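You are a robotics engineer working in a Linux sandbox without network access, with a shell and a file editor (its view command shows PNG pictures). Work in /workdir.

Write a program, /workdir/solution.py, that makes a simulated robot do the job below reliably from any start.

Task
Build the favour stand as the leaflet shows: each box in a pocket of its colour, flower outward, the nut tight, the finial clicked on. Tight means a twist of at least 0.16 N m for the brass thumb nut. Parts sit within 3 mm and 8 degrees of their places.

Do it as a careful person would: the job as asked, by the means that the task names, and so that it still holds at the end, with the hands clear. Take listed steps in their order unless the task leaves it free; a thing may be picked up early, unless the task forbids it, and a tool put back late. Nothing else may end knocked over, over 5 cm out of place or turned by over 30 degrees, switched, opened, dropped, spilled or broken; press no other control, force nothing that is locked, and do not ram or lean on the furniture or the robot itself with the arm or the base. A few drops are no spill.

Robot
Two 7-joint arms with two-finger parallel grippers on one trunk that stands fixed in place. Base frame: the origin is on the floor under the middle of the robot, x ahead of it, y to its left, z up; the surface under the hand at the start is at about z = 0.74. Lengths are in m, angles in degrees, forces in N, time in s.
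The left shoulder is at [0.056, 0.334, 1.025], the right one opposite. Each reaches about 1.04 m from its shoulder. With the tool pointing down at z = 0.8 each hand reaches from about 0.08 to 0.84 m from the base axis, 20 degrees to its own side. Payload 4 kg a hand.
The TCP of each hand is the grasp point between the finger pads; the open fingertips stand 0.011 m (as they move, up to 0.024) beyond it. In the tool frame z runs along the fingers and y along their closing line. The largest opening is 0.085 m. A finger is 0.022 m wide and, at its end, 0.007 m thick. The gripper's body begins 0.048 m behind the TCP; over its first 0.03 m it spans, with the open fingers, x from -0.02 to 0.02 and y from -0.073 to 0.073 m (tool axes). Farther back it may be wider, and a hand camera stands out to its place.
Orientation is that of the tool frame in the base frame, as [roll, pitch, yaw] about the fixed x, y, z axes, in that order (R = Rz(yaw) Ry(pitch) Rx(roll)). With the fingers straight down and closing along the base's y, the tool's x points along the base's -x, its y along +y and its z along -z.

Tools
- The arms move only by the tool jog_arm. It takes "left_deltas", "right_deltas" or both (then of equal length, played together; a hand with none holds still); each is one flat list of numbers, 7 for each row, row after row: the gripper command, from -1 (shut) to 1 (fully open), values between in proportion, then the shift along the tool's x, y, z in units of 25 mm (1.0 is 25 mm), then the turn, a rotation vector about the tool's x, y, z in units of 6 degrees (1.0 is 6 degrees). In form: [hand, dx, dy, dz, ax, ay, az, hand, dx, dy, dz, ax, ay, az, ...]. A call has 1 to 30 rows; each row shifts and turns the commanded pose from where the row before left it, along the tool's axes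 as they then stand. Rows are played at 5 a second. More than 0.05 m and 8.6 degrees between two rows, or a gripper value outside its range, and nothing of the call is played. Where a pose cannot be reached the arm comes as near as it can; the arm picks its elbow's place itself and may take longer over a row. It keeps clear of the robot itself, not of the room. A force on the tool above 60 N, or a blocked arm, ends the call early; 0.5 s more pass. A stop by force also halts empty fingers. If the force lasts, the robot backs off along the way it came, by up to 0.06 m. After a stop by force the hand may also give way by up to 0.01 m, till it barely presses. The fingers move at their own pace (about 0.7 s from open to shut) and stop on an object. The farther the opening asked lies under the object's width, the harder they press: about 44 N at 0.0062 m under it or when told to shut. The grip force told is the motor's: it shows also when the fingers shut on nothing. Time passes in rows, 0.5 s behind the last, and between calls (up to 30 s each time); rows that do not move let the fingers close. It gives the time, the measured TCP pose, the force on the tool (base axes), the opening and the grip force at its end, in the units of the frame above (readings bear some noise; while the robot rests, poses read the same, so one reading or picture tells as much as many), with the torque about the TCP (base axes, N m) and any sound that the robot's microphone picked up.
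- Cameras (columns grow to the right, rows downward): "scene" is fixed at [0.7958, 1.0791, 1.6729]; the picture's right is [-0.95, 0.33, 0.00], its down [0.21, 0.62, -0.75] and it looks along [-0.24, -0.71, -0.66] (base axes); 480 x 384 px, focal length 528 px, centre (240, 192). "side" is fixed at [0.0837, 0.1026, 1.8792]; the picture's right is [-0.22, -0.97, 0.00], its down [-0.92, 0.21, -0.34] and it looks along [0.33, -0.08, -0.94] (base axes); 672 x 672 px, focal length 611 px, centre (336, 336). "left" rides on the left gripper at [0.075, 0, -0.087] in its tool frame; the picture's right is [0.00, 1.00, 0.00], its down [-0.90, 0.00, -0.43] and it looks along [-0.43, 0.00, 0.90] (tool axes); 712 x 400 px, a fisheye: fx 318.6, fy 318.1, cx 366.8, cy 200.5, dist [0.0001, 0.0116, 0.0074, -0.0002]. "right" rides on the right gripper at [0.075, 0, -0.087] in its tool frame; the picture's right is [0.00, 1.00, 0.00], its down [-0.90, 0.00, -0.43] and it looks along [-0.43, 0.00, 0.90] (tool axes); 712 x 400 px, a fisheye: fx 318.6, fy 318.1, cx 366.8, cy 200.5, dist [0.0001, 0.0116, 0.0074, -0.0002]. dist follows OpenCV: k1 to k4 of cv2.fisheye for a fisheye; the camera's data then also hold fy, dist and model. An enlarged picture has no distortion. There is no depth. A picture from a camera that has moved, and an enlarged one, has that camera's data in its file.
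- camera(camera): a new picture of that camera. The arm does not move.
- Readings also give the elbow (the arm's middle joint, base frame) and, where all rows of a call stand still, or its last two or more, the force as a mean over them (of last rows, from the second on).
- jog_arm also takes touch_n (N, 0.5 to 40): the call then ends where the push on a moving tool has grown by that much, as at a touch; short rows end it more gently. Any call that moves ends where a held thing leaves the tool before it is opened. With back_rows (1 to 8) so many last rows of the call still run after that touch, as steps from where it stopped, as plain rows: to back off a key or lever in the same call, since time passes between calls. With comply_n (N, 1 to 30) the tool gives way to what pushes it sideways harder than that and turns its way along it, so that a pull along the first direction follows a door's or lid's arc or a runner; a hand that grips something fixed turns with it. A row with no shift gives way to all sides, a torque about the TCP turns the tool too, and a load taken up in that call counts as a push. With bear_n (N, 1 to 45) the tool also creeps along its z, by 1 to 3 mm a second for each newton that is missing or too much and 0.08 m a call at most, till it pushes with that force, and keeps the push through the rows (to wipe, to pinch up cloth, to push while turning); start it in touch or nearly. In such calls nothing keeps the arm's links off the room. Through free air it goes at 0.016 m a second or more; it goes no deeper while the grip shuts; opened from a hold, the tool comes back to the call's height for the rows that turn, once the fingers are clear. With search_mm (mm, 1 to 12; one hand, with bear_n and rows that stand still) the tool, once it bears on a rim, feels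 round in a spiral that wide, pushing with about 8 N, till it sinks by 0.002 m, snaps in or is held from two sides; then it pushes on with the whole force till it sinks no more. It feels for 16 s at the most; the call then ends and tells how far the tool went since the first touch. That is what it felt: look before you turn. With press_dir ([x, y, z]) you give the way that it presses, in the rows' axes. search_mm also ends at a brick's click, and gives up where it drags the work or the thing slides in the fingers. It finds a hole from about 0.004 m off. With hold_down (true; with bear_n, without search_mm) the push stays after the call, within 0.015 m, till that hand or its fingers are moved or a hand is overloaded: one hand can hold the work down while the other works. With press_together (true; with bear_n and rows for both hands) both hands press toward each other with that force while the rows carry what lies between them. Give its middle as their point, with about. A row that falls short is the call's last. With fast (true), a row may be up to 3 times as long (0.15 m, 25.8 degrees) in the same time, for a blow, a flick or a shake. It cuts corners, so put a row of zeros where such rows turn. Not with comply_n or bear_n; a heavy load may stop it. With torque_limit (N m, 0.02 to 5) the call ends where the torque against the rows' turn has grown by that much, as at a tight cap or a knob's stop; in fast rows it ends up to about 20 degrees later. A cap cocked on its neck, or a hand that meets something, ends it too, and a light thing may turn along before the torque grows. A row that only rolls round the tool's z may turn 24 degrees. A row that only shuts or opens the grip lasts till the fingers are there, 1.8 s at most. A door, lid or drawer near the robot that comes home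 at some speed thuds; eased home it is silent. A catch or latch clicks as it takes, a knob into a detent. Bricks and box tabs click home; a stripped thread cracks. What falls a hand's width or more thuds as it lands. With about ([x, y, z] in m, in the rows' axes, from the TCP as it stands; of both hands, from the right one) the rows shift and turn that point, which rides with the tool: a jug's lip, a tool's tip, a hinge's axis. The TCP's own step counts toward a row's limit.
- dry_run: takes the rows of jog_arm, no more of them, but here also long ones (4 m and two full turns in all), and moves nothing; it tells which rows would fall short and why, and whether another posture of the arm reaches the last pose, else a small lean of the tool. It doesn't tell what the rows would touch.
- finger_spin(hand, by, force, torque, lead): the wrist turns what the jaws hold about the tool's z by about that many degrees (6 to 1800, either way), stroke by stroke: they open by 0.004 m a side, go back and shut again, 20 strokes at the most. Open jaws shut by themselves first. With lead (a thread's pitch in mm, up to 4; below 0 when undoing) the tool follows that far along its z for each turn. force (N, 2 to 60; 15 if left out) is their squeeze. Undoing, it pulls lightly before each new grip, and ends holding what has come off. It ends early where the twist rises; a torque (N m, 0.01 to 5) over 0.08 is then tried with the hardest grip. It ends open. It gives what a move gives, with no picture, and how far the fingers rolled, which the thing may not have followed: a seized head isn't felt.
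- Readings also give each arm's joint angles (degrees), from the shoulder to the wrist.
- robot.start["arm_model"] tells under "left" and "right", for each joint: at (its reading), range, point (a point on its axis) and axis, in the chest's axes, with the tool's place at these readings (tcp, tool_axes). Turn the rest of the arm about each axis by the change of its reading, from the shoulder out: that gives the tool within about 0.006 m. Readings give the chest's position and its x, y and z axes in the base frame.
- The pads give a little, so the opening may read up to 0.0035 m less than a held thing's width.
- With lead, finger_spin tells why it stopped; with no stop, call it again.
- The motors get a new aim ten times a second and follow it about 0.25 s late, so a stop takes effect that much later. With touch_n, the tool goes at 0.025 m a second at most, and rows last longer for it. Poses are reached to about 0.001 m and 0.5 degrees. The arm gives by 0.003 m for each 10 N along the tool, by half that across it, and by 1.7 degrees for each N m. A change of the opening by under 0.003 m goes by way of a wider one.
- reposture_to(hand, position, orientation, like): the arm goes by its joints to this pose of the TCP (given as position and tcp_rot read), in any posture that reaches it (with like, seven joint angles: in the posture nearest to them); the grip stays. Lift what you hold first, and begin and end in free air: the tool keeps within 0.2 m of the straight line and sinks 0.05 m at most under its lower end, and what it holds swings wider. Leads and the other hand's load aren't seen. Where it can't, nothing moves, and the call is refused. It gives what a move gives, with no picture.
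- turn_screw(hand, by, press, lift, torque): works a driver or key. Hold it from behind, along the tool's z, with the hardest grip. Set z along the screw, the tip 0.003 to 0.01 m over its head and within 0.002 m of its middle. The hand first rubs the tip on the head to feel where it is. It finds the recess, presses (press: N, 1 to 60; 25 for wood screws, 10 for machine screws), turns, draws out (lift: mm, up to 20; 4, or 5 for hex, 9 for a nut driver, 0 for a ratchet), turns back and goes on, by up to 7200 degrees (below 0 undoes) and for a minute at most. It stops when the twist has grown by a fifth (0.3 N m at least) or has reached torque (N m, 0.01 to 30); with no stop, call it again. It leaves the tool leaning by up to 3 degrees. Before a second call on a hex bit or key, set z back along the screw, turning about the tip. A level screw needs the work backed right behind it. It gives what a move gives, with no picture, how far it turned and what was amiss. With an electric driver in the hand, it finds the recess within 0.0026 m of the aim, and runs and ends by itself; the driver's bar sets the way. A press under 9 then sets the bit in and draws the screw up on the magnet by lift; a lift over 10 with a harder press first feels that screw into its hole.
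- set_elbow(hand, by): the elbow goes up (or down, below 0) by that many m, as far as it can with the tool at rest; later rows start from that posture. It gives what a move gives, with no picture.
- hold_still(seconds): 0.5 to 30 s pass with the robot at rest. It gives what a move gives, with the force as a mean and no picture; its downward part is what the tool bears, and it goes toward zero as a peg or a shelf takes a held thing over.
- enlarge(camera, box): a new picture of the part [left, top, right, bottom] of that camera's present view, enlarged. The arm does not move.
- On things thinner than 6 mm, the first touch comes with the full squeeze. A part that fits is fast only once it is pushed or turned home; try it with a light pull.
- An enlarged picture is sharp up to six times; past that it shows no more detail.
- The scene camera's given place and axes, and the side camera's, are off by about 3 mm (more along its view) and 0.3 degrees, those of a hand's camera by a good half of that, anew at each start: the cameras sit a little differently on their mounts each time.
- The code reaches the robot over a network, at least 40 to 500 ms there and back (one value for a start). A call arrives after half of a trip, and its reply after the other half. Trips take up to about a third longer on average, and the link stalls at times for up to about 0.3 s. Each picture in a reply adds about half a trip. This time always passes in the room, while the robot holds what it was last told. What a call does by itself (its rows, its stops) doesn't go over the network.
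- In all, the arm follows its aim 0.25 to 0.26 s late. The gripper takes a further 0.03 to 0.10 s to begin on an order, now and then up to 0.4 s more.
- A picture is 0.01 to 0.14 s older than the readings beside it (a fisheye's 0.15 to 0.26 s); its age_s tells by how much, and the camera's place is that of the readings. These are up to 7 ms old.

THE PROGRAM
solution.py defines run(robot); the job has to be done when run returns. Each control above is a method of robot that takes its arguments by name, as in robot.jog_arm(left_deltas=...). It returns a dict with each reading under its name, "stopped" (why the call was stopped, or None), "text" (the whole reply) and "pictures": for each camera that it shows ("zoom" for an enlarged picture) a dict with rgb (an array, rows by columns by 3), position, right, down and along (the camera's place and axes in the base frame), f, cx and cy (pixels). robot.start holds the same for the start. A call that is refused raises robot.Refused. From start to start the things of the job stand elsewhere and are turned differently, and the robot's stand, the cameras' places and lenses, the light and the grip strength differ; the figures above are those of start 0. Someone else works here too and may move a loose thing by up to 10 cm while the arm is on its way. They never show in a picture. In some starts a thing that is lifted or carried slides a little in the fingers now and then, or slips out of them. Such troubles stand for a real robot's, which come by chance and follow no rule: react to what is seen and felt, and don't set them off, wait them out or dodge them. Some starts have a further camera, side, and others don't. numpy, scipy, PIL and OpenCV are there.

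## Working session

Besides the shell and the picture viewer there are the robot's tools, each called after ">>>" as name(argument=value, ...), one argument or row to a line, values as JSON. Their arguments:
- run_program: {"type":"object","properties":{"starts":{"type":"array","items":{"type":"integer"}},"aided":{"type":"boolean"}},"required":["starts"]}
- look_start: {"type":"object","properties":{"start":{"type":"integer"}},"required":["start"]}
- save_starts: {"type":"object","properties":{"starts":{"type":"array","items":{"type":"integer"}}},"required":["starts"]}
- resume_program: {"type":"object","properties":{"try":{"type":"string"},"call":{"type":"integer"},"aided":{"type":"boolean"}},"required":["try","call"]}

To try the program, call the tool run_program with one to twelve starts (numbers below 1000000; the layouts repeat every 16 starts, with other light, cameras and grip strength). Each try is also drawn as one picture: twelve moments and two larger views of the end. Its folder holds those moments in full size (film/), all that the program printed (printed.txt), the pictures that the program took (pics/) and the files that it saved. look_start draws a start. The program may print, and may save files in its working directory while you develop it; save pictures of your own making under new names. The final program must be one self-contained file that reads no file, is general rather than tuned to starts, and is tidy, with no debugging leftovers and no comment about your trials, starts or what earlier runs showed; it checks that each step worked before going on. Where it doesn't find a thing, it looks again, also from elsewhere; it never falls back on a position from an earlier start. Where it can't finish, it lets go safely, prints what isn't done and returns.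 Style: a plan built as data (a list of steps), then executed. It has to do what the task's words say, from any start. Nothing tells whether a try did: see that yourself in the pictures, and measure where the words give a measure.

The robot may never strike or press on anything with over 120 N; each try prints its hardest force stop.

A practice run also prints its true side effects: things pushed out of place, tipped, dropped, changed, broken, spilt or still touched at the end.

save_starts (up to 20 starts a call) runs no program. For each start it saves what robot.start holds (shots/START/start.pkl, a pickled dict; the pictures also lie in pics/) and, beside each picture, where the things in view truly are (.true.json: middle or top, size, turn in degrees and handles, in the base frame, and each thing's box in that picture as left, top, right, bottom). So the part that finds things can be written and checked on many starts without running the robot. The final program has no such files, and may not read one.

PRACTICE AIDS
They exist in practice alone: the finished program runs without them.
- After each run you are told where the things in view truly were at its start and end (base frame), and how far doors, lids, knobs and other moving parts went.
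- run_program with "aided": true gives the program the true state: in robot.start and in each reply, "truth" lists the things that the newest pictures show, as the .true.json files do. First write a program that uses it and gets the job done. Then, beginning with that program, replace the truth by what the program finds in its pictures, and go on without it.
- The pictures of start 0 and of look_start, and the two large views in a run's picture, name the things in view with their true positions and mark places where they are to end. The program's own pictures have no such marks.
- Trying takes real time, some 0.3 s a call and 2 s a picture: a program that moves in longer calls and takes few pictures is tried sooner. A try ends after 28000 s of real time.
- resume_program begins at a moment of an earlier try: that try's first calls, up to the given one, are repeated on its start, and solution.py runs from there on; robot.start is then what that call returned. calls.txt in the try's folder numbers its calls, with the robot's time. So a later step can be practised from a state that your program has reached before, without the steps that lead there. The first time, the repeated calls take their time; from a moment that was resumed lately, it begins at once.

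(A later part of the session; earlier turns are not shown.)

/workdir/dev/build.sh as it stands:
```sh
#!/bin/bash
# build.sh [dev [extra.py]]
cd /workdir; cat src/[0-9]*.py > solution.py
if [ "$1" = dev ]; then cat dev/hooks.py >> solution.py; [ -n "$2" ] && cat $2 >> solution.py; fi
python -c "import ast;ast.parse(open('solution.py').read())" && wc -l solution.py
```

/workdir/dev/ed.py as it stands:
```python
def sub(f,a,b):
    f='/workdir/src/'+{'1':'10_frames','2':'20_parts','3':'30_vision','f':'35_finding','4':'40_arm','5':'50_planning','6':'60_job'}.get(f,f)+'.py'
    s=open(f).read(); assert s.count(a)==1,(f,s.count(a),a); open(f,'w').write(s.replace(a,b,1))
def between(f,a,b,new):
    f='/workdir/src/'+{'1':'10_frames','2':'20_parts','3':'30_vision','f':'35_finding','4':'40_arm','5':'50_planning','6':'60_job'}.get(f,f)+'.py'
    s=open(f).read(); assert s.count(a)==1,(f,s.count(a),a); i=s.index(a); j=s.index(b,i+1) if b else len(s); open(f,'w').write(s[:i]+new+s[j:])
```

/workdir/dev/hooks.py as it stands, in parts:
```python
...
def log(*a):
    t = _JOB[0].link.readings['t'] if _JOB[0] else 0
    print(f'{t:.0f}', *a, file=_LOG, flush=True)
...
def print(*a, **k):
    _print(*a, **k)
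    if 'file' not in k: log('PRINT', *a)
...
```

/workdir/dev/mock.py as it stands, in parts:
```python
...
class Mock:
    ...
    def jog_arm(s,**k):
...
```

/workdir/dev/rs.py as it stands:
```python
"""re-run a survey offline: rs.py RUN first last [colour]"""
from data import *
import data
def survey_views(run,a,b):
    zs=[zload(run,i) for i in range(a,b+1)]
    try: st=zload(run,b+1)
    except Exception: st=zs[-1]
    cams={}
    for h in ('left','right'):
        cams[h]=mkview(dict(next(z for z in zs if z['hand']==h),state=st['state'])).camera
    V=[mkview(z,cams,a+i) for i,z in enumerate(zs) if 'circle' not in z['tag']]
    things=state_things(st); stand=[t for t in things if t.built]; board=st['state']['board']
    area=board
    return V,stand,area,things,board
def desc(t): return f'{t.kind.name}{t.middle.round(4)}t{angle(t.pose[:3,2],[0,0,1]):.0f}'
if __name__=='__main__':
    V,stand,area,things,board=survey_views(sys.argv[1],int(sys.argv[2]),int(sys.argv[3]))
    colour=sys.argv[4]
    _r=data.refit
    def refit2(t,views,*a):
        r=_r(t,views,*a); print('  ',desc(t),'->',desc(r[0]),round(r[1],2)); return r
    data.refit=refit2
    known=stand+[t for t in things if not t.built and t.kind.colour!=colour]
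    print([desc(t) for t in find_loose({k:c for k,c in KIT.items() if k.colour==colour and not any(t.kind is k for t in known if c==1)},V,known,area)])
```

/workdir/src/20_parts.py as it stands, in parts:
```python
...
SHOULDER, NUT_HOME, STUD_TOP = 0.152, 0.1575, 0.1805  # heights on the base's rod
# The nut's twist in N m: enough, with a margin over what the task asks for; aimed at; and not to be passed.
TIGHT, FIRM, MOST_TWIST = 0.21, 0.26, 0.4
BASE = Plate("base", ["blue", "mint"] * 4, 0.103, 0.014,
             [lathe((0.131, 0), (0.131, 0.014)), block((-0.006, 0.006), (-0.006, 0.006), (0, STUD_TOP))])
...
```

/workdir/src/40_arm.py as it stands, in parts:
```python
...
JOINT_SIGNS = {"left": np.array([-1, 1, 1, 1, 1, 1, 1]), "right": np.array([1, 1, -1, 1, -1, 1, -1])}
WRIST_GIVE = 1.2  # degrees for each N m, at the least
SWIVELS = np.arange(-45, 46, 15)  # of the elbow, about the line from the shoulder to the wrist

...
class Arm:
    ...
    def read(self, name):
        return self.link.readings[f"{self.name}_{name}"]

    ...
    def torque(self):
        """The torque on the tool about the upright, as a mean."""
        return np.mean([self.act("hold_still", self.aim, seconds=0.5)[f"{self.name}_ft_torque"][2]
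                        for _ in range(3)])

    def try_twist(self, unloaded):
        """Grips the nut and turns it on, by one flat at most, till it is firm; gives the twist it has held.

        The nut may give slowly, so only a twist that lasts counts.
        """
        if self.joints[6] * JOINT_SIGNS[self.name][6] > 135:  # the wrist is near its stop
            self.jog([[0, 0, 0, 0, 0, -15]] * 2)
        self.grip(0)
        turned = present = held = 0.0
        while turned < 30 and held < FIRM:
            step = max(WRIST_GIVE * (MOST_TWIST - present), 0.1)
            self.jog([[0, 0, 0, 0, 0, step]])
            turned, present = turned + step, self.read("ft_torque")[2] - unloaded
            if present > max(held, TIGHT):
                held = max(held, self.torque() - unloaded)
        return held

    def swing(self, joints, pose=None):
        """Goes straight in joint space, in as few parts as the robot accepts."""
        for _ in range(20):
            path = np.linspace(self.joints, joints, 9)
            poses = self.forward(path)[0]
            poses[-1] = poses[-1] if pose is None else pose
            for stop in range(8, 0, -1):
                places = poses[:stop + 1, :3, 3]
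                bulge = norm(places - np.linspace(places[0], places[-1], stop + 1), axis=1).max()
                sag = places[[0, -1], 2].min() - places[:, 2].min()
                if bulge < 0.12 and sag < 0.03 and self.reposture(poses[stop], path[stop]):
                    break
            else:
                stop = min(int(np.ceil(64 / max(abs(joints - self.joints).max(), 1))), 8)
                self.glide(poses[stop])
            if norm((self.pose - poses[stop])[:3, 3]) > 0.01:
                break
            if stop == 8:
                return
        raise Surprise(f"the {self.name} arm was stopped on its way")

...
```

```bash
cd /workdir && cat > dev/tw.py <<'E'
import re,glob,sys
for f in sorted(glob.glob(f'runs/{sys.argv[1]}*/log.txt')):
    L=open(f).read().splitlines(); out=[]; on=False; g=None
    for l in L:
        m=re.search(r'\. \d+ (\w+) .*Tz (\S+) w (\S+) (\S+)',l)
        if 'pic' in l and 'tighten' in l: on=False
        if 'crack' in l: print('CRACK',f)
        if not m: continue
        if m[1]=='fing':
            on=True; out.append('S'+re.search(r"rolled': (\S+)\.",l)[1])
        elif on:
            out.append(('|' if m[1]=='jog_' else '')+str(round(float(m[2])*100))); g=max(g or 0,float(m[4]))
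    print(f[5:-8],g,' '.join(out)[:700])
E
python dev/tw.py 042; grep -h "heard" runs/042_start3011/log.txt | cut -c1-260 | tail -4
```

```text
042_start2003 20.2 S780 S900 S523 |3 |1 |21 22 21 21 |21 |28 26 29 23 |1 |-3
042_start2010 28.3 S800 S720 S720 S71 |1 |23 28 18 23 |34 38 32 30 |-4 |-2
042_start2014 22.6 S800 S720 S630 |-3 |15 |19 |23 23 12 9 |19 |23 19 13 16 |24 20 23 21 |21 |24 27 21 23 |29 22 25 15 |12 |25 25 19 19 |28 28 22 16 |28 26 22 17 |16 |16 |29 22 25 19 |14 |10 |21 |27 18 23 22 |21 |22 |30 24 28 14 |15 |31 27 22 18 |17 |33 19 13 16 |28 23 21 23 |24 22 18 19 |22 |28 23 22 25 |31 28 22 25 |1 |1
042_start3011 40.5 S810 S900 S604 |2 |22 21 31 21 |55 53 45 52 |-2 |3
042_start3016 32.9 S780 S910 S630 |2 |22 24 26 28 |2 |0
042_start3021 32.2 S800 S900 S501 |-1 |22 18 21 20 |19 |48 45 32 43 |0 |-3
848    . 354 jog_ l 10 {'touch_n': 4} [0.5153, -0.06, 0.9528]   [39, 43, -1, 58, 0, 77, 77] F [-0.2, -0.9, -0.1] Tz -0.02 w 0.0257 34.8 stopped in row 9 (left hand): the force on the tool changed by as much as was asked; the c {'heard': 'snap'}
```

```bash
cd /workdir && cat > solution.py <<'E'
import numpy as np
def run(robot):
    s=robot.start
    h=min(('left','right'),key=lambda h:s[h+'_position'][2])
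    def jog(*rows): return robot.jog_arm(**{h+'_deltas':[v for r in rows for v in r]})
    r=jog([-1,0,0,0,0,0,0]); print(r[h+'_gripper_force'],r[h+'_gripper_width'])
    for i,step in enumerate([0.1]*25+[0.5]*15+[2]*14+[0.5]*10):
        r=jog([-1,0,0,0,0,0,step/6]); print(round(r[h+'_ft_torque'][2]*100),r.get('heard') or '',end='' if i%10!=9 else f"(w{r[h+'_gripper_width']}) ")
    jog([0.05,0,0,0,0,0,0])
E
```

```text
(no output)
```

>>> resume_program(
  try="034_start2001",
  call=300,
)

```text
start 2001: the program ran to its end; ended at 999 s after 66 calls; force stops 0; side effects: none; picture: runs/043_start2001/film.png
truly, at the start (base frame, m): favour stand base middle [0.415, -0.06, 0.838], turned -90.0 degrees; upper tier middle [0.56, -0.313, 0.761], turned -91.0 degrees; long pillar middle [0.494, -0.587, 0.777], turned 124.0 degrees; short collar middle [0.217, -0.457, 0.764], turned 98.0 degrees; small blue favour box middle [0.628, 0.208, 0.763], turned -88.0 degrees; small mint favour box middle [0.414, 0.192, 0.771], turned -26.0 degrees; small blue favour box middle [0.224, 0.345, 0.769], turned 32.0 degrees; small mint favour box middle [0.412, 0.251, 0.771], turned 10.0 degrees; small blue favour box middle [0.562, 0.284, 0.77], turned 138.0 degrees; small mint favour box middle [0.272, 0.204, 0.771], turned -44.0 degrees; small blue favour box middle [0.359, 0.319, 0.771], turned -159.0 degrees; small mint favour box middle [0.218, 0.087, 0.767], turned 87.0 degrees; small pink favour box middle [0.395, 0.419, 0.763], turned 49.0 degrees; small pink favour box middle [0.224, -0.358, 0.769], turned -7.0 degrees; small pink favour box middle [0.219, -0.122, 0.768], turned 121.0 degrees; small pink favour box middle [0.324, -0.282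, 0.771], turned 30.0 degrees
truly, at the end (base frame, m): favour stand base middle [0.415, -0.06, 0.838], turned -91.0 degrees; upper tier middle [0.415, -0.06, 0.85], turned -1.0 degrees; long pillar middle [0.415, -0.06, 0.799], turned -81.0 degrees; short collar middle [0.415, -0.06, 0.883], turned 39.0 degrees; small blue favour box middle [0.518, -0.061, 0.785], turned 89.0 degrees; small mint favour box middle [0.488, 0.013, 0.785], turned 134.0 degrees; small blue favour box middle [0.313, -0.058, 0.785], turned -91.0 degrees; small mint favour box middle [0.342, -0.133, 0.785], turned -46.0 degrees; small blue favour box middle [0.416, 0.043, 0.785], turned 180.0 degrees; small mint favour box middle [0.487, -0.134, 0.785], turned 45.0 degrees; small blue favour box middle [0.415, -0.163, 0.785], turned -1.0 degrees; small mint favour box middle [0.343, 0.013, 0.785], turned -135.0 degrees; small pink favour box middle [0.395, 0.419, 0.763], turned 49.0 degrees; small pink favour box middle [0.222, -0.358, 0.768], turned -4.0 degrees; small pink favour box middle [0.218, -0.122, 0.768], turned 120.0 degrees; small pink favour box middle [0.324, -0.282, 0.771], turned 30.0 degrees
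45.3 0.0291
1 6 6 19 24 26 26 24 48 50 (w0.0291) 46 45 61 56 51 53 58 55 46 48 (w0.0291) 59 57 55 55 57 62 68 67 58 56 (w0.0296) 59 58 55 45 55 52 53 51 47 46 (w0.0301) 39 37 33 30 26 19 5 15 32 43 (w0.0289) 60 69 54 50 50 47 50 45 46 45 (w0.0302) 44 41 40 43
```

```bash
cd /workdir && cat > tmp/e1.py <<'E'
from ed import *
between('4','        turned = present = held = 0.0','    def swing(self','''        held = 0.0
        for _ in range(100):
            self.jog([[0, 0, 0, 0, 0, 0.3]])
            if self.read("ft_torque")[2] - unloaded > max(held, TIGHT):
                held = max(held, self.torque() - unloaded)
            if held >= FIRM:
                break
        return held

''')
sub('4','''WRIST_GIVE = 1.2  # degrees for each N m, at the least
''','')
sub('2','''# The nut's twist in N m: enough, with a margin over what the task asks for; aimed at; and not to be passed.
TIGHT, FIRM, MOST_TWIST = 0.21, 0.26, 0.4
''','''TIGHT, FIRM = 0.21, 0.26  # the nut's twist in N m: what will do, with a margin, and what is aimed at
''')
E
PYTHONPATH=dev dev/py tmp/e1.py && dev/build.sh && cp solution.py tmp/final_044.py && grep -n -A20 "def try_twist" solution.py && grep -n -A36 "def tighten" solution.py | tail -22 && python -c "import solution"
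```

```text
2099 solution.py
1183:    def try_twist(self, unloaded):
1184-        """Grips the nut and turns it on, by one flat at most, till it is firm; gives the twist it has held.
1185-
1186-        The nut may give slowly, so only a twist that lasts counts.
1187-        """
1188-        if self.joints[6] * JOINT_SIGNS[self.name][6] > 135:  # the wrist is near its stop
1189-            self.jog([[0, 0, 0, 0, 0, -15]] * 2)
1190-        self.grip(0)
1191-        held = 0.0
1192-        for _ in range(100):
1193-            self.jog([[0, 0, 0, 0, 0, 0.3]])
1194-            if self.read("ft_torque")[2] - unloaded > max(held, TIGHT):
1195-                held = max(held, self.torque() - unloaded)
1196-            if held >= FIRM:
1197-                break
1198-        return held
1199-
1200-    def swing(self, joints, pose=None):
1201-        """Goes straight in joint space, in as few parts as the robot accepts."""
1202-        for _ in range(20):
1203-            path = np.linspace(self.joints, joints, 9)
1993-        arm.grip(0.045)
1994-        self.follow_stand([arm.look()], TIER)
1995-        unloaded = arm.torque()
1996-        if arm.glide(base.pose @ on_base @ grasp.pose, touch_n=5)["stopped"]:
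1997-            raise Surprise("the fingers met something beside the nut")
1998-        for _ in range(10):
1999-            if arm.act("finger_spin", hand=arm.name, by=1800, lead=1, torque=TIGHT)["stopped"]:
2000-                was_tight = self.twist >= TIGHT  # a weak grip may not get it any firmer
2001-                self.twist = max(self.twist, arm.try_twist(unloaded))
2002-                if was_tight or self.twist >= FIRM or arm.width < grasp.width - 0.004:
2003-                    break
2004-        arm.grip(0.045)
2005-        arm.glide(arm.pose @ BACK_OFF)
2006-        home = base.pose @ shift(z=NUT_HOME)
2007-        seen, agreed = refit(Thing(NUT, home), [arm.look(home[:3, 3], 0.035)], self.others(nut),
2008-                             (0.0005, 0.0005, 0.004), (1, 1, 1))
2009-        nut.pose = seen.pose
2010-        if agreed < 0.5 or abs(nut.middle[2] - NUT.middle[2] - home[2, 3]) > 0.0045 or self.twist < TIGHT:
2011-            self.twist = 0.0
2012-            raise Surprise("the nut is not down and tight")
2013-        print(f"The nut holds a twist of {self.twist:.2f} N m.")
2014-
```

>>> run_program(
  starts=[4000,4001,4002,4003,4004,4005,4006,4007],
)

```text
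start 4000: the program ran to its end; ended at 1027 s after 388 calls; force stops 0; side effects: none; picture: runs/044_start4000/film.png
truly, at the start (base frame, m): favour stand base middle [0.602, -0.021, 0.838], turned 88.0 degrees; upper tier middle [0.56, -0.28, 0.761], turned -90.0 degrees; long pillar middle [0.766, -0.37, 0.777], turned -177.0 degrees; short collar middle [0.354, -0.361, 0.768], turned -151.0 degrees; small blue favour box middle [0.501, 0.352, 0.771], turned 40.0 degrees; small mint favour box middle [0.327, 0.378, 0.769], turned 69.0 degrees; small blue favour box middle [0.497, 0.456, 0.767], turned 71.0 degrees; small mint favour box middle [0.496, 0.198, 0.771], turned 66.0 degrees; small blue favour box middle [0.346, 0.279, 0.771], turned -34.0 degrees; small mint favour box middle [0.427, 0.458, 0.767], turned -123.0 degrees; small blue favour box middle [0.745, 0.276, 0.763], turned -27.0 degrees; small mint favour box middle [0.622, 0.486, 0.763], turned -7.0 degrees; small pink favour box middle [0.337, 0.143, 0.771], turned 140.0 degrees; small pink favour box middle [0.419, 0.054, 0.771], turned 46.0 degrees; small pink favour box middle [0.312, -0.195, 0.767], turned -80.0 degrees; small pink favour box middle [0.584, -0.531, 0.763], turned -135.0 degrees
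truly, at the end (base frame, m): favour stand base middle [0.602, -0.021, 0.838], turned 88.0 degrees; upper tier middle [0.602, -0.021, 0.85], turned -92.0 degrees; long pillar middle [0.602, -0.021, 0.799], turned -144.0 degrees; short collar middle [0.602, -0.021, 0.883], turned 165.0 degrees; small blue favour box middle [0.704, -0.024, 0.785], turned 88.0 degrees; small mint favour box middle [0.532, 0.054, 0.785], turned -138.0 degrees; small blue favour box middle [0.599, -0.123, 0.785], turned -2.0 degrees; small mint favour box middle [0.672, -0.096, 0.785], turned 43.0 degrees; small blue favour box middle [0.5, -0.017, 0.785], turned -92.0 degrees; small mint favour box middle [0.678, 0.049, 0.785], turned 133.0 degrees; small blue favour box middle [0.607, 0.082, 0.785], turned 178.0 degrees; small mint favour box middle [0.527, -0.092, 0.785], turned -47.0 degrees; small pink favour box middle [0.605, 0.035, 0.866], turned 178.0 degrees; small pink favour box middle [0.659, -0.022, 0.866], turned 88.0 degrees; small pink favour box middle [0.601, -0.076, 0.866], turned -2.0 degrees; small pink favour box middle [0.547, -0.018, 0.866], turned -92.0 degrees
The nut holds a twist of 0.28 N m.
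The favour stand is built.

start 4001: the program ran to its end; ended at 1203 s after 512 calls; force stops 0; side effects: none; picture: runs/044_start4001/film.png
truly, at the start (base frame, m): favour stand base middle [0.415, -0.06, 0.838], turned -90.0 degrees; upper tier middle [0.56, -0.313, 0.761], turned -91.0 degrees; long pillar middle [0.495, -0.587, 0.777], turned 124.0 degrees; short collar middle [0.217, -0.457, 0.764], turned 98.0 degrees; small blue favour box middle [0.628, 0.208, 0.763], turned -88.0 degrees; small mint favour box middle [0.414, 0.192, 0.771], turned -26.0 degrees; small blue favour box middle [0.224, 0.345, 0.769], turned 32.0 degrees; small mint favour box middle [0.412, 0.251, 0.771], turned 10.0 degrees; small blue favour box middle [0.561, 0.284, 0.77], turned 138.0 degrees; small mint favour box middle [0.272, 0.204, 0.771], turned -44.0 degrees; small blue favour box middle [0.359, 0.319, 0.771], turned -159.0 degrees; small mint favour box middle [0.218, 0.087, 0.767], turned 87.0 degrees; small pink favour box middle [0.395, 0.419, 0.763], turned 49.0 degrees; small pink favour box middle [0.224, -0.358, 0.769], turned -7.0 degrees; small pink favour box middle [0.219, -0.122, 0.768], turned 121.0 degrees; small pink favour box middle [0.324, -0.282, 0.771], turned 30.0 degrees
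truly, at the end (base frame, m): favour stand base middle [0.415, -0.06, 0.838], turned -90.0 degrees; upper tier middle [0.415, -0.06, 0.85], turned -90.0 degrees; long pillar middle [0.415, -0.06, 0.799], turned -73.0 degrees; short collar middle [0.415, -0.06, 0.883], turned -110.0 degrees; small blue favour box middle [0.415, -0.163, 0.785], turned 0.0 degrees; small mint favour box middle [0.342, -0.133, 0.785], turned -45.0 degrees; small blue favour box middle [0.416, 0.044, 0.785], turned 180.0 degrees; small mint favour box middle [0.488, -0.133, 0.785], turned 45.0 degrees; small blue favour box middle [0.518, -0.059, 0.785], turned 90.0 degrees; small mint favour box middle [0.342, 0.014, 0.785], turned -135.0 degrees; small blue favour box middle [0.312, -0.06, 0.785], turned -90.0 degrees; small mint favour box middle [0.488, 0.013, 0.785], turned 135.0 degrees; small pink favour box middle [0.417, -0.005, 0.866], turned 180.0 degrees; small pink favour box middle [0.414, -0.116, 0.866], turned -1.0 degrees; small pink favour box middle [0.36, -0.06, 0.866], turned -90.0 degrees; small pink favour box middle [0.471, -0.06, 0.866], turned 89.0 degrees
Looking again: the blue box has left the fingers.
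Looking again: a mint box is not where it was.
Looking again: the upper tier has left the fingers.
The nut holds a twist of 0.46 N m.
The favour stand is built.

start 4002: the program ran to its end; ended at 1395 s after 607 calls; force stops 0; side effects: none; picture: runs/044_start4002/film.png
truly, at the start (base frame, m): favour stand base middle [0.465, 0.04, 0.838], turned -90.0 degrees; upper tier middle [0.621, -0.242, 0.76], turned 158.0 degrees; long pillar middle [0.337, -0.329, 0.785], turned 166.0 degrees; short collar middle [0.434, -0.38, 0.768], turned -155.0 degrees; small blue favour box middle [0.426, 0.354, 0.771], turned 67.0 degrees; small mint favour box middle [0.41, 0.522, 0.763], turned 160.0 degrees; small blue favour box middle [0.596, 0.522, 0.763], turned 76.0 degrees; small mint favour box middle [0.321, 0.385, 0.771], turned -10.0 degrees; small blue favour box middle [0.563, 0.445, 0.771], turned 49.0 degrees; small mint favour box middle [0.335, 0.479, 0.771], turned -43.0 degrees; small blue favour box middle [0.529, 0.298, 0.771], turned 91.0 degrees; small mint favour box middle [0.264, 0.275, 0.768], turned 130.0 degrees; small pink favour box middle [0.275, -0.01, 0.769], turned 154.0 degrees; small pink favour box middle [0.647, -0.079, 0.763], turned -2.0 degrees; small pink favour box middle [0.497, -0.462, 0.763], turned 146.0 degrees; small pink favour box middle [0.351, -0.169, 0.771], turned -68.0 degrees
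truly, at the end (base frame, m): favour stand base middle [0.465, 0.04, 0.838], turned -90.0 degrees; upper tier middle [0.465, 0.04, 0.85], turned 90.0 degrees; long pillar middle [0.466, 0.041, 0.799], turned 159.0 degrees; short collar middle [0.465, 0.041, 0.883], turned -164.0 degrees; small blue favour box middle [0.362, 0.041, 0.785], turned -90.0 degrees; small mint favour box middle [0.392, 0.113, 0.785], turned -135.0 degrees; small blue favour box middle [0.466, -0.063, 0.785], turned 0.0 degrees; small mint favour box middle [0.538, 0.113, 0.785], turned 134.0 degrees; small blue favour box middle [0.569, 0.041, 0.785], turned 90.0 degrees; small mint favour box middle [0.537, -0.034, 0.785], turned 45.0 degrees; small blue favour box middle [0.465, 0.142, 0.785], turned 180.0 degrees; small mint favour box middle [0.392, -0.033, 0.785], turned -45.0 degrees; small pink favour box middle [0.274, -0.01, 0.769], turned 154.0 degrees; small pink favour box middle [0.647, -0.079, 0.763], turned -2.0 degrees; small pink favour box middle [0.497, -0.462, 0.763], turned 146.0 degrees; small pink favour box middle [0.351, -0.169, 0.771], turned -68.0 degrees
Looking again: the nut has left the fingers.
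Looking again: no nut was found.
Looking again: no nut was found.
Looking again: no nut was found.
Looking again: no nut was found.
Looking again: no nut was found.
Not done: the nut on the stud; the nut tight; four pink boxes in the pink pockets; the finial clicked on; a last look, and the hands clear.

start 4003: the program ran to its end; ended at 1394 s after 709 calls; force stops 0; side effects: none; picture: runs/044_start4003/film.png
truly, at the start (base frame, m): favour stand base middle [0.515, -0.06, 0.838], turned -90.0 degrees; upper tier middle [0.56, -0.33, 0.761], turned -90.0 degrees; long pillar middle [0.46, -0.491, 0.785], turned 75.0 degrees; short collar middle [0.728, -0.221, 0.76], turned 37.0 degrees; small blue favour box middle [0.654, 0.283, 0.771], turned 110.0 degrees; small mint favour box middle [0.362, 0.162, 0.771], turned 163.0 degrees; small blue favour box middle [0.515, 0.269, 0.771], turned -154.0 degrees; small mint favour box middle [0.408, 0.24, 0.771], turned -172.0 degrees; small blue favour box middle [0.307, 0.069, 0.763], turned 89.0 degrees; small mint favour box middle [0.638, 0.217, 0.771], turned -20.0 degrees; small blue favour box middle [0.583, 0.288, 0.771], turned 159.0 degrees; small mint favour box middle [0.35, 0.312, 0.771], turned -32.0 degrees; small pink favour box middle [0.347, 0.397, 0.767], turned 180.0 degrees; small pink favour box middle [0.342, -0.18, 0.771], turned -154.0 degrees; small pink favour box middle [0.51, -0.58, 0.763], turned 133.0 degrees; small pink favour box middle [0.438, -0.398, 0.771], turned -97.0 degrees
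truly, at the end (base frame, m): favour stand base middle [0.515, -0.059, 0.838], turned -91.0 degrees; upper tier middle [0.515, -0.059, 0.85], turned -91.0 degrees; long pillar middle [0.516, -0.059, 0.799], turned 145.0 degrees; short collar middle [0.515, -0.059, 0.883], turned 77.0 degrees; small blue favour box middle [0.619, -0.06, 0.785], turned 89.0 degrees; small mint favour box middle [0.588, -0.134, 0.785], turned 44.0 degrees; small blue favour box middle [0.517, 0.043, 0.785], turned 179.0 degrees; small mint favour box middle [0.588, 0.012, 0.785], turned 134.0 degrees; small blue favour box middle [0.514, -0.162, 0.785], turned -1.0 degrees; small mint favour box middle [0.441, -0.132, 0.785], turned -45.0 degrees; small blue favour box middle [0.411, -0.059, 0.785], turned -91.0 degrees; small mint favour box middle [0.443, 0.014, 0.785], turned -136.0 degrees; small pink favour box middle [0.459, -0.059, 0.866], turned -91.0 degrees; small pink favour box middle [0.514, -0.115, 0.866], turned 0.0 degrees; small pink favour box middle [0.517, -0.002, 0.866], turned 179.0 degrees; small pink favour box middle [0.571, -0.059, 0.866], turned 89.0 degrees
Looking again: the blue box has left the fingers.
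Looking again: a upper tier is not where it was.
The nut holds a twist of 0.25 N m.
The favour stand is built.

start 4004: the program ran to its end; ended at 979 s after 404 calls; force stops 0; side effects: none; picture: runs/044_start4004/film.png
truly, at the start (base frame, m): favour stand base middle [0.415, -0.06, 0.838], turned -90.0 degrees; upper tier middle [0.541, -0.306, 0.761], turned 179.0 degrees; long pillar middle [0.582, -0.552, 0.777], turned 155.0 degrees; short collar middle [0.309, -0.267, 0.768], turned 11.0 degrees; small blue favour box middle [0.236, 0.28, 0.771], turned 173.0 degrees; small mint favour box middle [0.541, 0.33, 0.771], turned 37.0 degrees; small blue favour box middle [0.611, 0.04, 0.763], turned 35.0 degrees; small mint favour box middle [0.347, 0.342, 0.771], turned 79.0 degrees; small blue favour box middle [0.544, 0.178, 0.771], turned 84.0 degrees; small mint favour box middle [0.282, 0.396, 0.768], turned 113.0 degrees; small blue favour box middle [0.463, 0.32, 0.771], turned -6.0 degrees; small mint favour box middle [0.236, 0.082, 0.771], turned 39.0 degrees; small pink favour box middle [0.263, 0.169, 0.771], turned -127.0 degrees; small pink favour box middle [0.395, -0.357, 0.771], turned -127.0 degrees; small pink favour box middle [0.223, -0.031, 0.768], turned -76.0 degrees; small pink favour box middle [0.432, -0.587, 0.763], turned 179.0 degrees
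truly, at the end (base frame, m): favour stand base middle [0.415, -0.06, 0.838], turned -90.0 degrees; upper tier middle [0.415, -0.06, 0.85], turned 180.0 degrees; long pillar middle [0.415, -0.06, 0.799], turned -103.0 degrees; short collar middle [0.415, -0.06, 0.883], turned -26.0 degrees; small blue favour box middle [0.312, -0.06, 0.785], turned -90.0 degrees; small mint favour box middle [0.487, 0.014, 0.785], turned 135.0 degrees; small blue favour box middle [0.416, -0.162, 0.785], turned 0.0 degrees; small mint favour box middle [0.342, 0.012, 0.785], turned -135.0 degrees; small blue favour box middle [0.517, -0.059, 0.785], turned 90.0 degrees; small mint favour box middle [0.341, -0.133, 0.785], turned -45.0 degrees; small blue favour box middle [0.416, 0.043, 0.785], turned 180.0 degrees; small mint favour box middle [0.488, -0.132, 0.785], turned 45.0 degrees; small pink favour box middle [0.415, -0.115, 0.866], turned 0.0 degrees; small pink favour box middle [0.415, -0.004, 0.866], turned -180.0 degrees; small pink favour box middle [0.359, -0.059, 0.866], turned -90.0 degrees; small pink favour box middle [0.471, -0.059, 0.866], turned 89.0 degrees
The nut holds a twist of 0.35 N m.
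The favour stand is built.

start 4005: the program ran to its end; ended at 660 s after 308 calls; force stops 0; side effects: none; picture: runs/044_start4005/film.png
truly, at the start (base frame, m): favour stand base middle [0.65, 0.043, 0.838], turned 15.0 degrees; upper tier middle [0.61, -0.23, 0.761], turned -90.0 degrees; long pillar middle [0.743, -0.313, 0.777], turned -104.0 degrees; short collar middle [0.615, -0.376, 0.768], turned -2.0 degrees; small blue favour box middle [0.68, 0.487, 0.77], turned 42.0 degrees; small mint favour box middle [0.622, 0.273, 0.771], turned -113.0 degrees; small blue favour box middle [0.763, 0.276, 0.763], turned 170.0 degrees; small mint favour box middle [0.371, 0.184, 0.767], turned -89.0 degrees; small blue favour box middle [0.522, 0.495, 0.768], turned 105.0 degrees; small mint favour box middle [0.367, 0.425, 0.767], turned 95.0 degrees; small blue favour box middle [0.611, 0.395, 0.771], turned -113.0 degrees; small mint favour box middle [0.7, 0.373, 0.771], turned -117.0 degrees; small pink favour box middle [0.392, -0.01, 0.771], turned -84.0 degrees; small pink favour box middle [0.497, -0.361, 0.771], turned 64.0 degrees; small pink favour box middle [0.436, -0.145, 0.771], turned 19.0 degrees; small pink favour box middle [0.362, -0.229, 0.767], turned -99.0 degrees
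truly, at the end (base frame, m): favour stand base middle [0.65, 0.043, 0.838], turned 15.0 degrees; upper tier middle [0.61, -0.23, 0.761], turned -90.0 degrees; long pillar middle [0.855, -0.108, 0.756], turned 16.0 degrees; short collar middle [0.615, -0.376, 0.768], turned -2.0 degrees; small blue favour box middle [0.623, 0.142, 0.785], turned -165.0 degrees; small mint favour box middle [0.561, 0.095, 0.785], turned -120.0 degrees; small blue favour box middle [0.551, 0.016, 0.785], turned -75.0 degrees; small mint favour box middle [0.739, -0.008, 0.785], turned 60.0 degrees; small blue favour box middle [0.75, 0.07, 0.785], turned 104.0 degrees; small mint favour box middle [0.701, 0.132, 0.785], turned 150.0 degrees; small blue favour box middle [0.677, -0.055, 0.785], turned 15.0 degrees; small mint favour box middle [0.598, -0.045, 0.785], turned -30.0 degrees; small pink favour box middle [0.392, -0.01, 0.771], turned -84.0 degrees; small pink favour box middle [0.497, -0.361, 0.771], turned 64.0 degrees; small pink favour box middle [0.436, -0.145, 0.771], turned 19.0 degrees; small pink favour box middle [0.362, -0.229, 0.767], turned -99.0 degrees
Looking again: the long pillar has left the fingers.
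Looking again: no way was found to bring the long pillar to its place.
Looking again: no way was found to bring the long pillar to its place.
Looking again: no way was found to bring the long pillar to its place.
Looking again: no way was found to bring the long pillar to its place.
Looking again: no way was found to bring the long pillar to its place.
Not done: the long pillar on the rod; the upper tier on the rod; the short collar on the rod; the nut on the stud; the nut tight; four pink boxes in the pink pockets; the finial clicked on; a last look, and the hands clear.

start 4006: the program ran to its end; ended at 1129 s after 436 calls; force stops 0; side effects: none; picture: runs/044_start4006/film.png
truly, at the start (base frame, m): favour stand base middle [0.615, 0.04, 0.838], turned -90.0 degrees; upper tier middle [0.691, -0.232, 0.761], turned 70.0 degrees; long pillar middle [0.625, -0.447, 0.756], turned -6.0 degrees; short collar middle [0.512, -0.128, 0.768], turned -167.0 degrees; small blue favour box middle [0.83, 0.231, 0.763], turned -172.0 degrees; small mint favour box middle [0.461, 0.269, 0.771], turned -30.0 degrees; small blue favour box middle [0.446, 0.502, 0.767], turned -75.0 degrees; small mint favour box middle [0.54, 0.451, 0.771], turned -93.0 degrees; small blue favour box middle [0.6, 0.46, 0.771], turned 142.0 degrees; small mint favour box middle [0.765, 0.445, 0.769], turned 168.0 degrees; small blue favour box middle [0.676, 0.358, 0.771], turned -162.0 degrees; small mint favour box middle [0.754, 0.328, 0.771], turned 121.0 degrees; small pink favour box middle [0.423, 0.381, 0.769], turned -129.0 degrees; small pink favour box middle [0.415, -0.291, 0.768], turned -163.0 degrees; small pink favour box middle [0.535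, -0.265, 0.771], turned -7.0 degrees; small pink favour box middle [0.414, -0.224, 0.767], turned -84.0 degrees
truly, at the end (base frame, m): favour stand base middle [0.615, 0.04, 0.838], turned -90.0 degrees; upper tier middle [0.615, 0.041, 0.85], turned 90.0 degrees; long pillar middle [0.615, 0.04, 0.799], turned 92.0 degrees; short collar middle [0.615, 0.04, 0.883], turned 178.0 degrees; small blue favour box middle [0.615, 0.143, 0.785], turned -180.0 degrees; small mint favour box middle [0.543, -0.033, 0.785], turned -45.0 degrees; small blue favour box middle [0.511, 0.041, 0.785], turned -90.0 degrees; small mint favour box middle [0.689, 0.113, 0.785], turned 135.0 degrees; small blue favour box middle [0.718, 0.04, 0.785], turned 90.0 degrees; small mint favour box middle [0.543, 0.113, 0.785], turned -135.0 degrees; small blue favour box middle [0.615, -0.062, 0.785], turned 0.0 degrees; small mint favour box middle [0.688, -0.032, 0.785], turned 45.0 degrees; small pink favour box middle [0.671, 0.04, 0.866], turned 90.0 degrees; small pink favour box middle [0.616, 0.096, 0.866], turned 180.0 degrees; small pink favour box middle [0.56, 0.041, 0.866], turned -90.0 degrees; small pink favour box middle [0.615, -0.016, 0.866], turned 0.0 degrees
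The nut holds a twist of 0.35 N m.
Looking again: a finial is not where it was.
The favour stand is built.

start 4007: the program ran to its end; ended at 1562 s after 581 calls; force stops 0; side effects: none; picture: runs/044_start4007/film.png
truly, at the start (base frame, m): favour stand base middle [0.465, -0.06, 0.838], turned -90.0 degrees; upper tier middle [0.51, -0.33, 0.761], turned -90.0 degrees; long pillar middle [0.382, -0.258, 0.785], turned 123.0 degrees; short collar middle [0.634, -0.512, 0.755], turned -120.0 degrees; small blue favour box middle [0.486, 0.429, 0.763], turned 100.0 degrees; small mint favour box middle [0.683, -0.117, 0.763], turned -171.0 degrees; small blue favour box middle [0.456, 0.326, 0.771], turned 86.0 degrees; small mint favour box middle [0.346, 0.428, 0.763], turned 143.0 degrees; small blue favour box middle [0.621, 0.135, 0.768], turned -31.0 degrees; small mint favour box middle [0.546, 0.353, 0.771], turned 55.0 degrees; small blue favour box middle [0.292, -0.089, 0.771], turned 122.0 degrees; small mint favour box middle [0.363, 0.158, 0.771], turned -42.0 degrees; small pink favour box middle [0.557, 0.235, 0.771], turned -44.0 degrees; small pink favour box middle [0.382, -0.583, 0.763], turned 110.0 degrees; small pink favour box middle [0.267, -0.202, 0.768], turned 54.0 degrees; small pink favour box middle [0.394, -0.41, 0.771], turned 94.0 degrees
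truly, at the end (base frame, m): favour stand base middle [0.465, -0.06, 0.838], turned -90.0 degrees; upper tier middle [0.465, -0.059, 0.85], turned -90.0 degrees; long pillar middle [0.465, -0.06, 0.799], turned 122.0 degrees; short collar middle [0.634, -0.512, 0.755], turned -120.0 degrees; small blue favour box middle [0.465, -0.163, 0.785], turned 0.0 degrees; small mint favour box middle [0.538, -0.132, 0.785], turned 44.0 degrees; small blue favour box middle [0.466, 0.043, 0.785], turned 180.0 degrees; small mint favour box middle [0.392, 0.013, 0.785], turned -135.0 degrees; small blue favour box middle [0.361, -0.06, 0.785], turned -90.0 degrees; small mint favour box middle [0.538, 0.013, 0.785], turned 135.0 degrees; small blue favour box middle [0.568, -0.06, 0.785], turned 90.0 degrees; small mint favour box middle [0.392, -0.133, 0.785], turned -45.0 degrees; small pink favour box middle [0.557, 0.235, 0.771], turned -44.0 degrees; small pink favour box middle [0.382, -0.583, 0.763], turned 110.0 degrees; small pink favour box middle [0.267, -0.202, 0.768], turned 54.0 degrees; small pink favour box middle [0.394, -0.41, 0.771], turned 94.0 degrees
Looking again: the upper tier does not sit in its place.
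Looking again: no long pillar was found.
Looking again: no long pillar was found.
Looking again: no long pillar was found.
Looking again: no long pillar was found.
Looking again: no long pillar was found.
Not done: the long pillar on the rod; the upper tier on the rod; the short collar on the rod; the nut on the stud; the nut tight; four pink boxes in the pink pockets; the finial clicked on; a last look, and the hands clear.
```

```bash
cd /workdir && cat dev/bench.py | head -70; cat dev/resume.py | head -50; for r in 4002 4005 4007; do ls runs/044_start$r/film | tr '\n' ' '; echo; done
```

```text
"""all recorded surveys: list of (label, views, stand, area, things-after, truth or None)"""
from rs import *
import re
def sweeps(run):
    tags=[(int(m[1]),m[2]) for m in re.finditer(r' pic (\d+) (\S+)',open(f'/workdir/runs/{run}/log.txt').read())]
    out=[];cur=[]
    for i,t in tags+[(999,'end')]:
        if t.startswith('sweep'): cur.append(i)
        elif cur: out.append(cur); cur=[]
    return out
def first_surveys(old=True,pattern=('019*','02[1-9]*')):
    if old:
        for n in range(16):
            V,board,base,T=quick(n)
            yield f"L{n}",V,[base],board,T
    for g in pattern:
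        for d in sorted(glob.glob('/workdir/runs/'+g)):
            run=d.split('/')[-1]; n=int(run.split('start')[1]); s=sweeps(run)
            if not s or s[0][0]!=4: continue
            i=s[0][-1]+1
            while 'circle' in zload(run,i)['tag']: i+=1
            V,stand,area,things,board=survey_views(run,4,i-1)
            yield run,V,stand,area,truth(n%16)
def true_thing(t):
    k=kind_of(t['name']); return k,np.array(t['centre']),t['tilt']
#!/usr/bin/env python
# resume.py RUN ZID : builds solution.py that continues from the state saved with that picture; prints the call
import pickle,sys,base64,zlib,subprocess,numpy as np
d,i=sys.argv[1],int(sys.argv[2])
z=pickle.load(open(f'/workdir/runs/{d}/z{i:03d}.pkl','rb'))
n=int(d.split('start')[1].split('_')[0])
try: start=pickle.load(open(f'/workdir/runs/{d}/start.pkl','rb'))
except FileNotFoundError: start=pickle.load(open(f'/workdir/shots/{n}/start.pkl','rb'))
start['pictures']={h:dict(start['pictures'][h],rgb=np.zeros_like(start['pictures'][h]['rgb'])) for h in ('left','right')}
blob=base64.b64encode(zlib.compress(pickle.dumps((start,z['state'],z['call'])))).decode()
open('/workdir/tmp/extra.py','w').write(f'''
import base64 as _b, zlib as _z
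_START, _ST, _CALLS[0] = _pk.loads(_z.decompress(_b.b64decode("{blob}")))
_N[0] = 200
_init3 = Job.__init__
def _init4(self, robot):
    class R: start = _START
    _init3(self, R); self.link.robot = robot
    self.link.readings.update(robot.start); self.link.readings.update(robot.hold_still(seconds=0.5))
    K = {{k.name: k for k in KIT}}
    self.things = [Thing(K[n], p, b) for n, p, b in _ST['things']]
    self.board, self.room, self.twist, self.up_to_date = _ST['board'], [Solid(c) for c in _ST['room']], _ST['twist'], True
    for a in self.arms:
        s = _ST['arms'][a.name]; a.camera.mount, a.camera.white, a.hold, a.opening, a.parked = s['mount'], s['white'], s['hold'], s['opening'], s['parked']
        a.camera.dazzled = s.get('dazzled', False)
        a.load = None if s['load'] is None else self.things[s['load']]; a.aim = a.pose
        self.parking_room[a.name] = a.solids if a.parked else []
Job.__init__ = _init4
''')
subprocess.run(['/workdir/dev/build.sh','dev','tmp/extra.py']); print('call',z['call'],z['tag'])
00_0s.png 01_40s.png 02_85s.png 03_158s.png 04_224s.png 05_318s.png 06_443s.png 07_608s.png 08_825s.png 09_1024s.png 10_1202s.png 11_1395s.png 
00_0s.png 01_30s.png 02_65s.png 03_86s.png 04_126s.png 05_168s.png 06_211s.png 07_269s.png 08_337s.png 09_422s.png 10_539s.png 11_660s.png 
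00_0s.png 01_42s.png 02_99s.png 03_159s.png 04_225s.png 05_316s.png 06_493s.png 07_703s.png 08_890s.png 09_1085s.png 10_1381s.png 11_1562s.png 
```

View /workdir/runs/044_start4002/film.png

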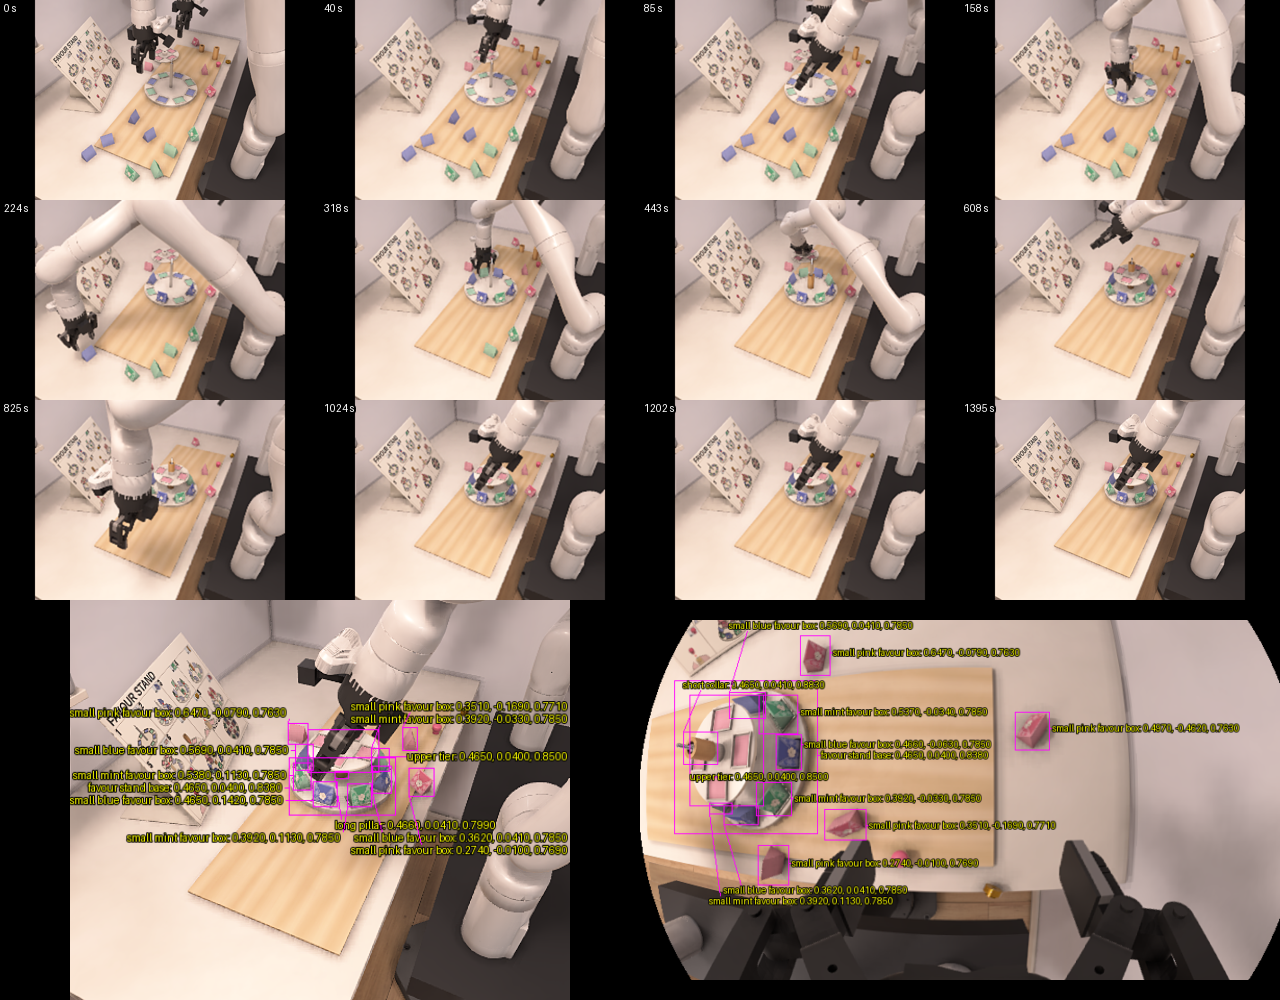

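View /workdir/runs/044_start4005/film.png

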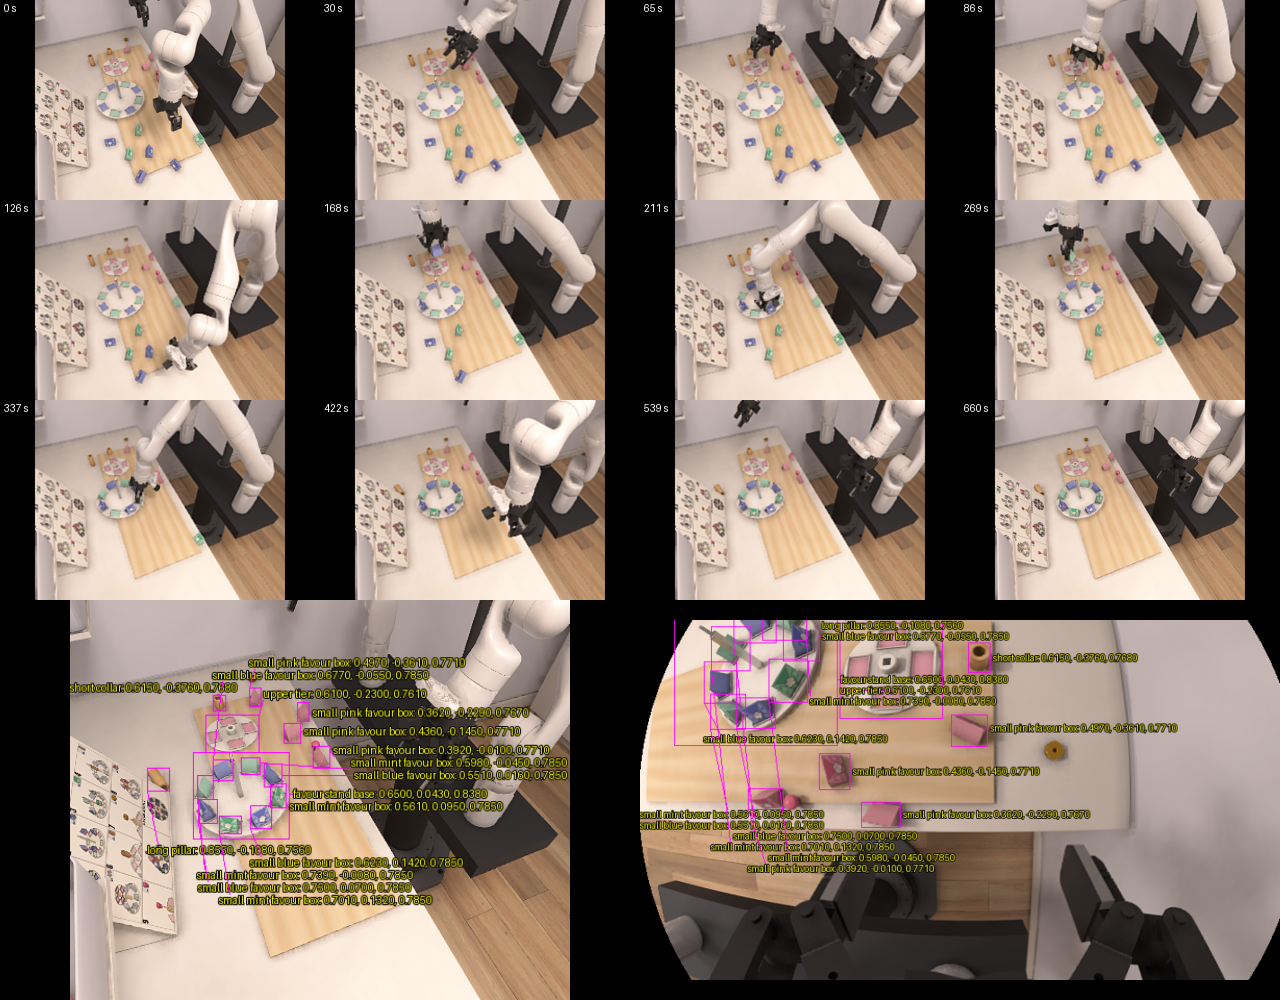

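>>> save_starts(
  starts=[4002,4005,4007],
)

```text
shots/4002: start.pkl, pics/000_scene.true.json, pics/000_right.true.json, pics/000_left.true.json, pics/000_side.true.json
shots/4005: start.pkl, pics/000_scene.true.json, pics/000_right.true.json, pics/000_left.true.json, pics/000_side.true.json
shots/4007: start.pkl, pics/000_scene.true.json, pics/000_right.true.json, pics/000_left.true.json, pics/000_side.true.json
```

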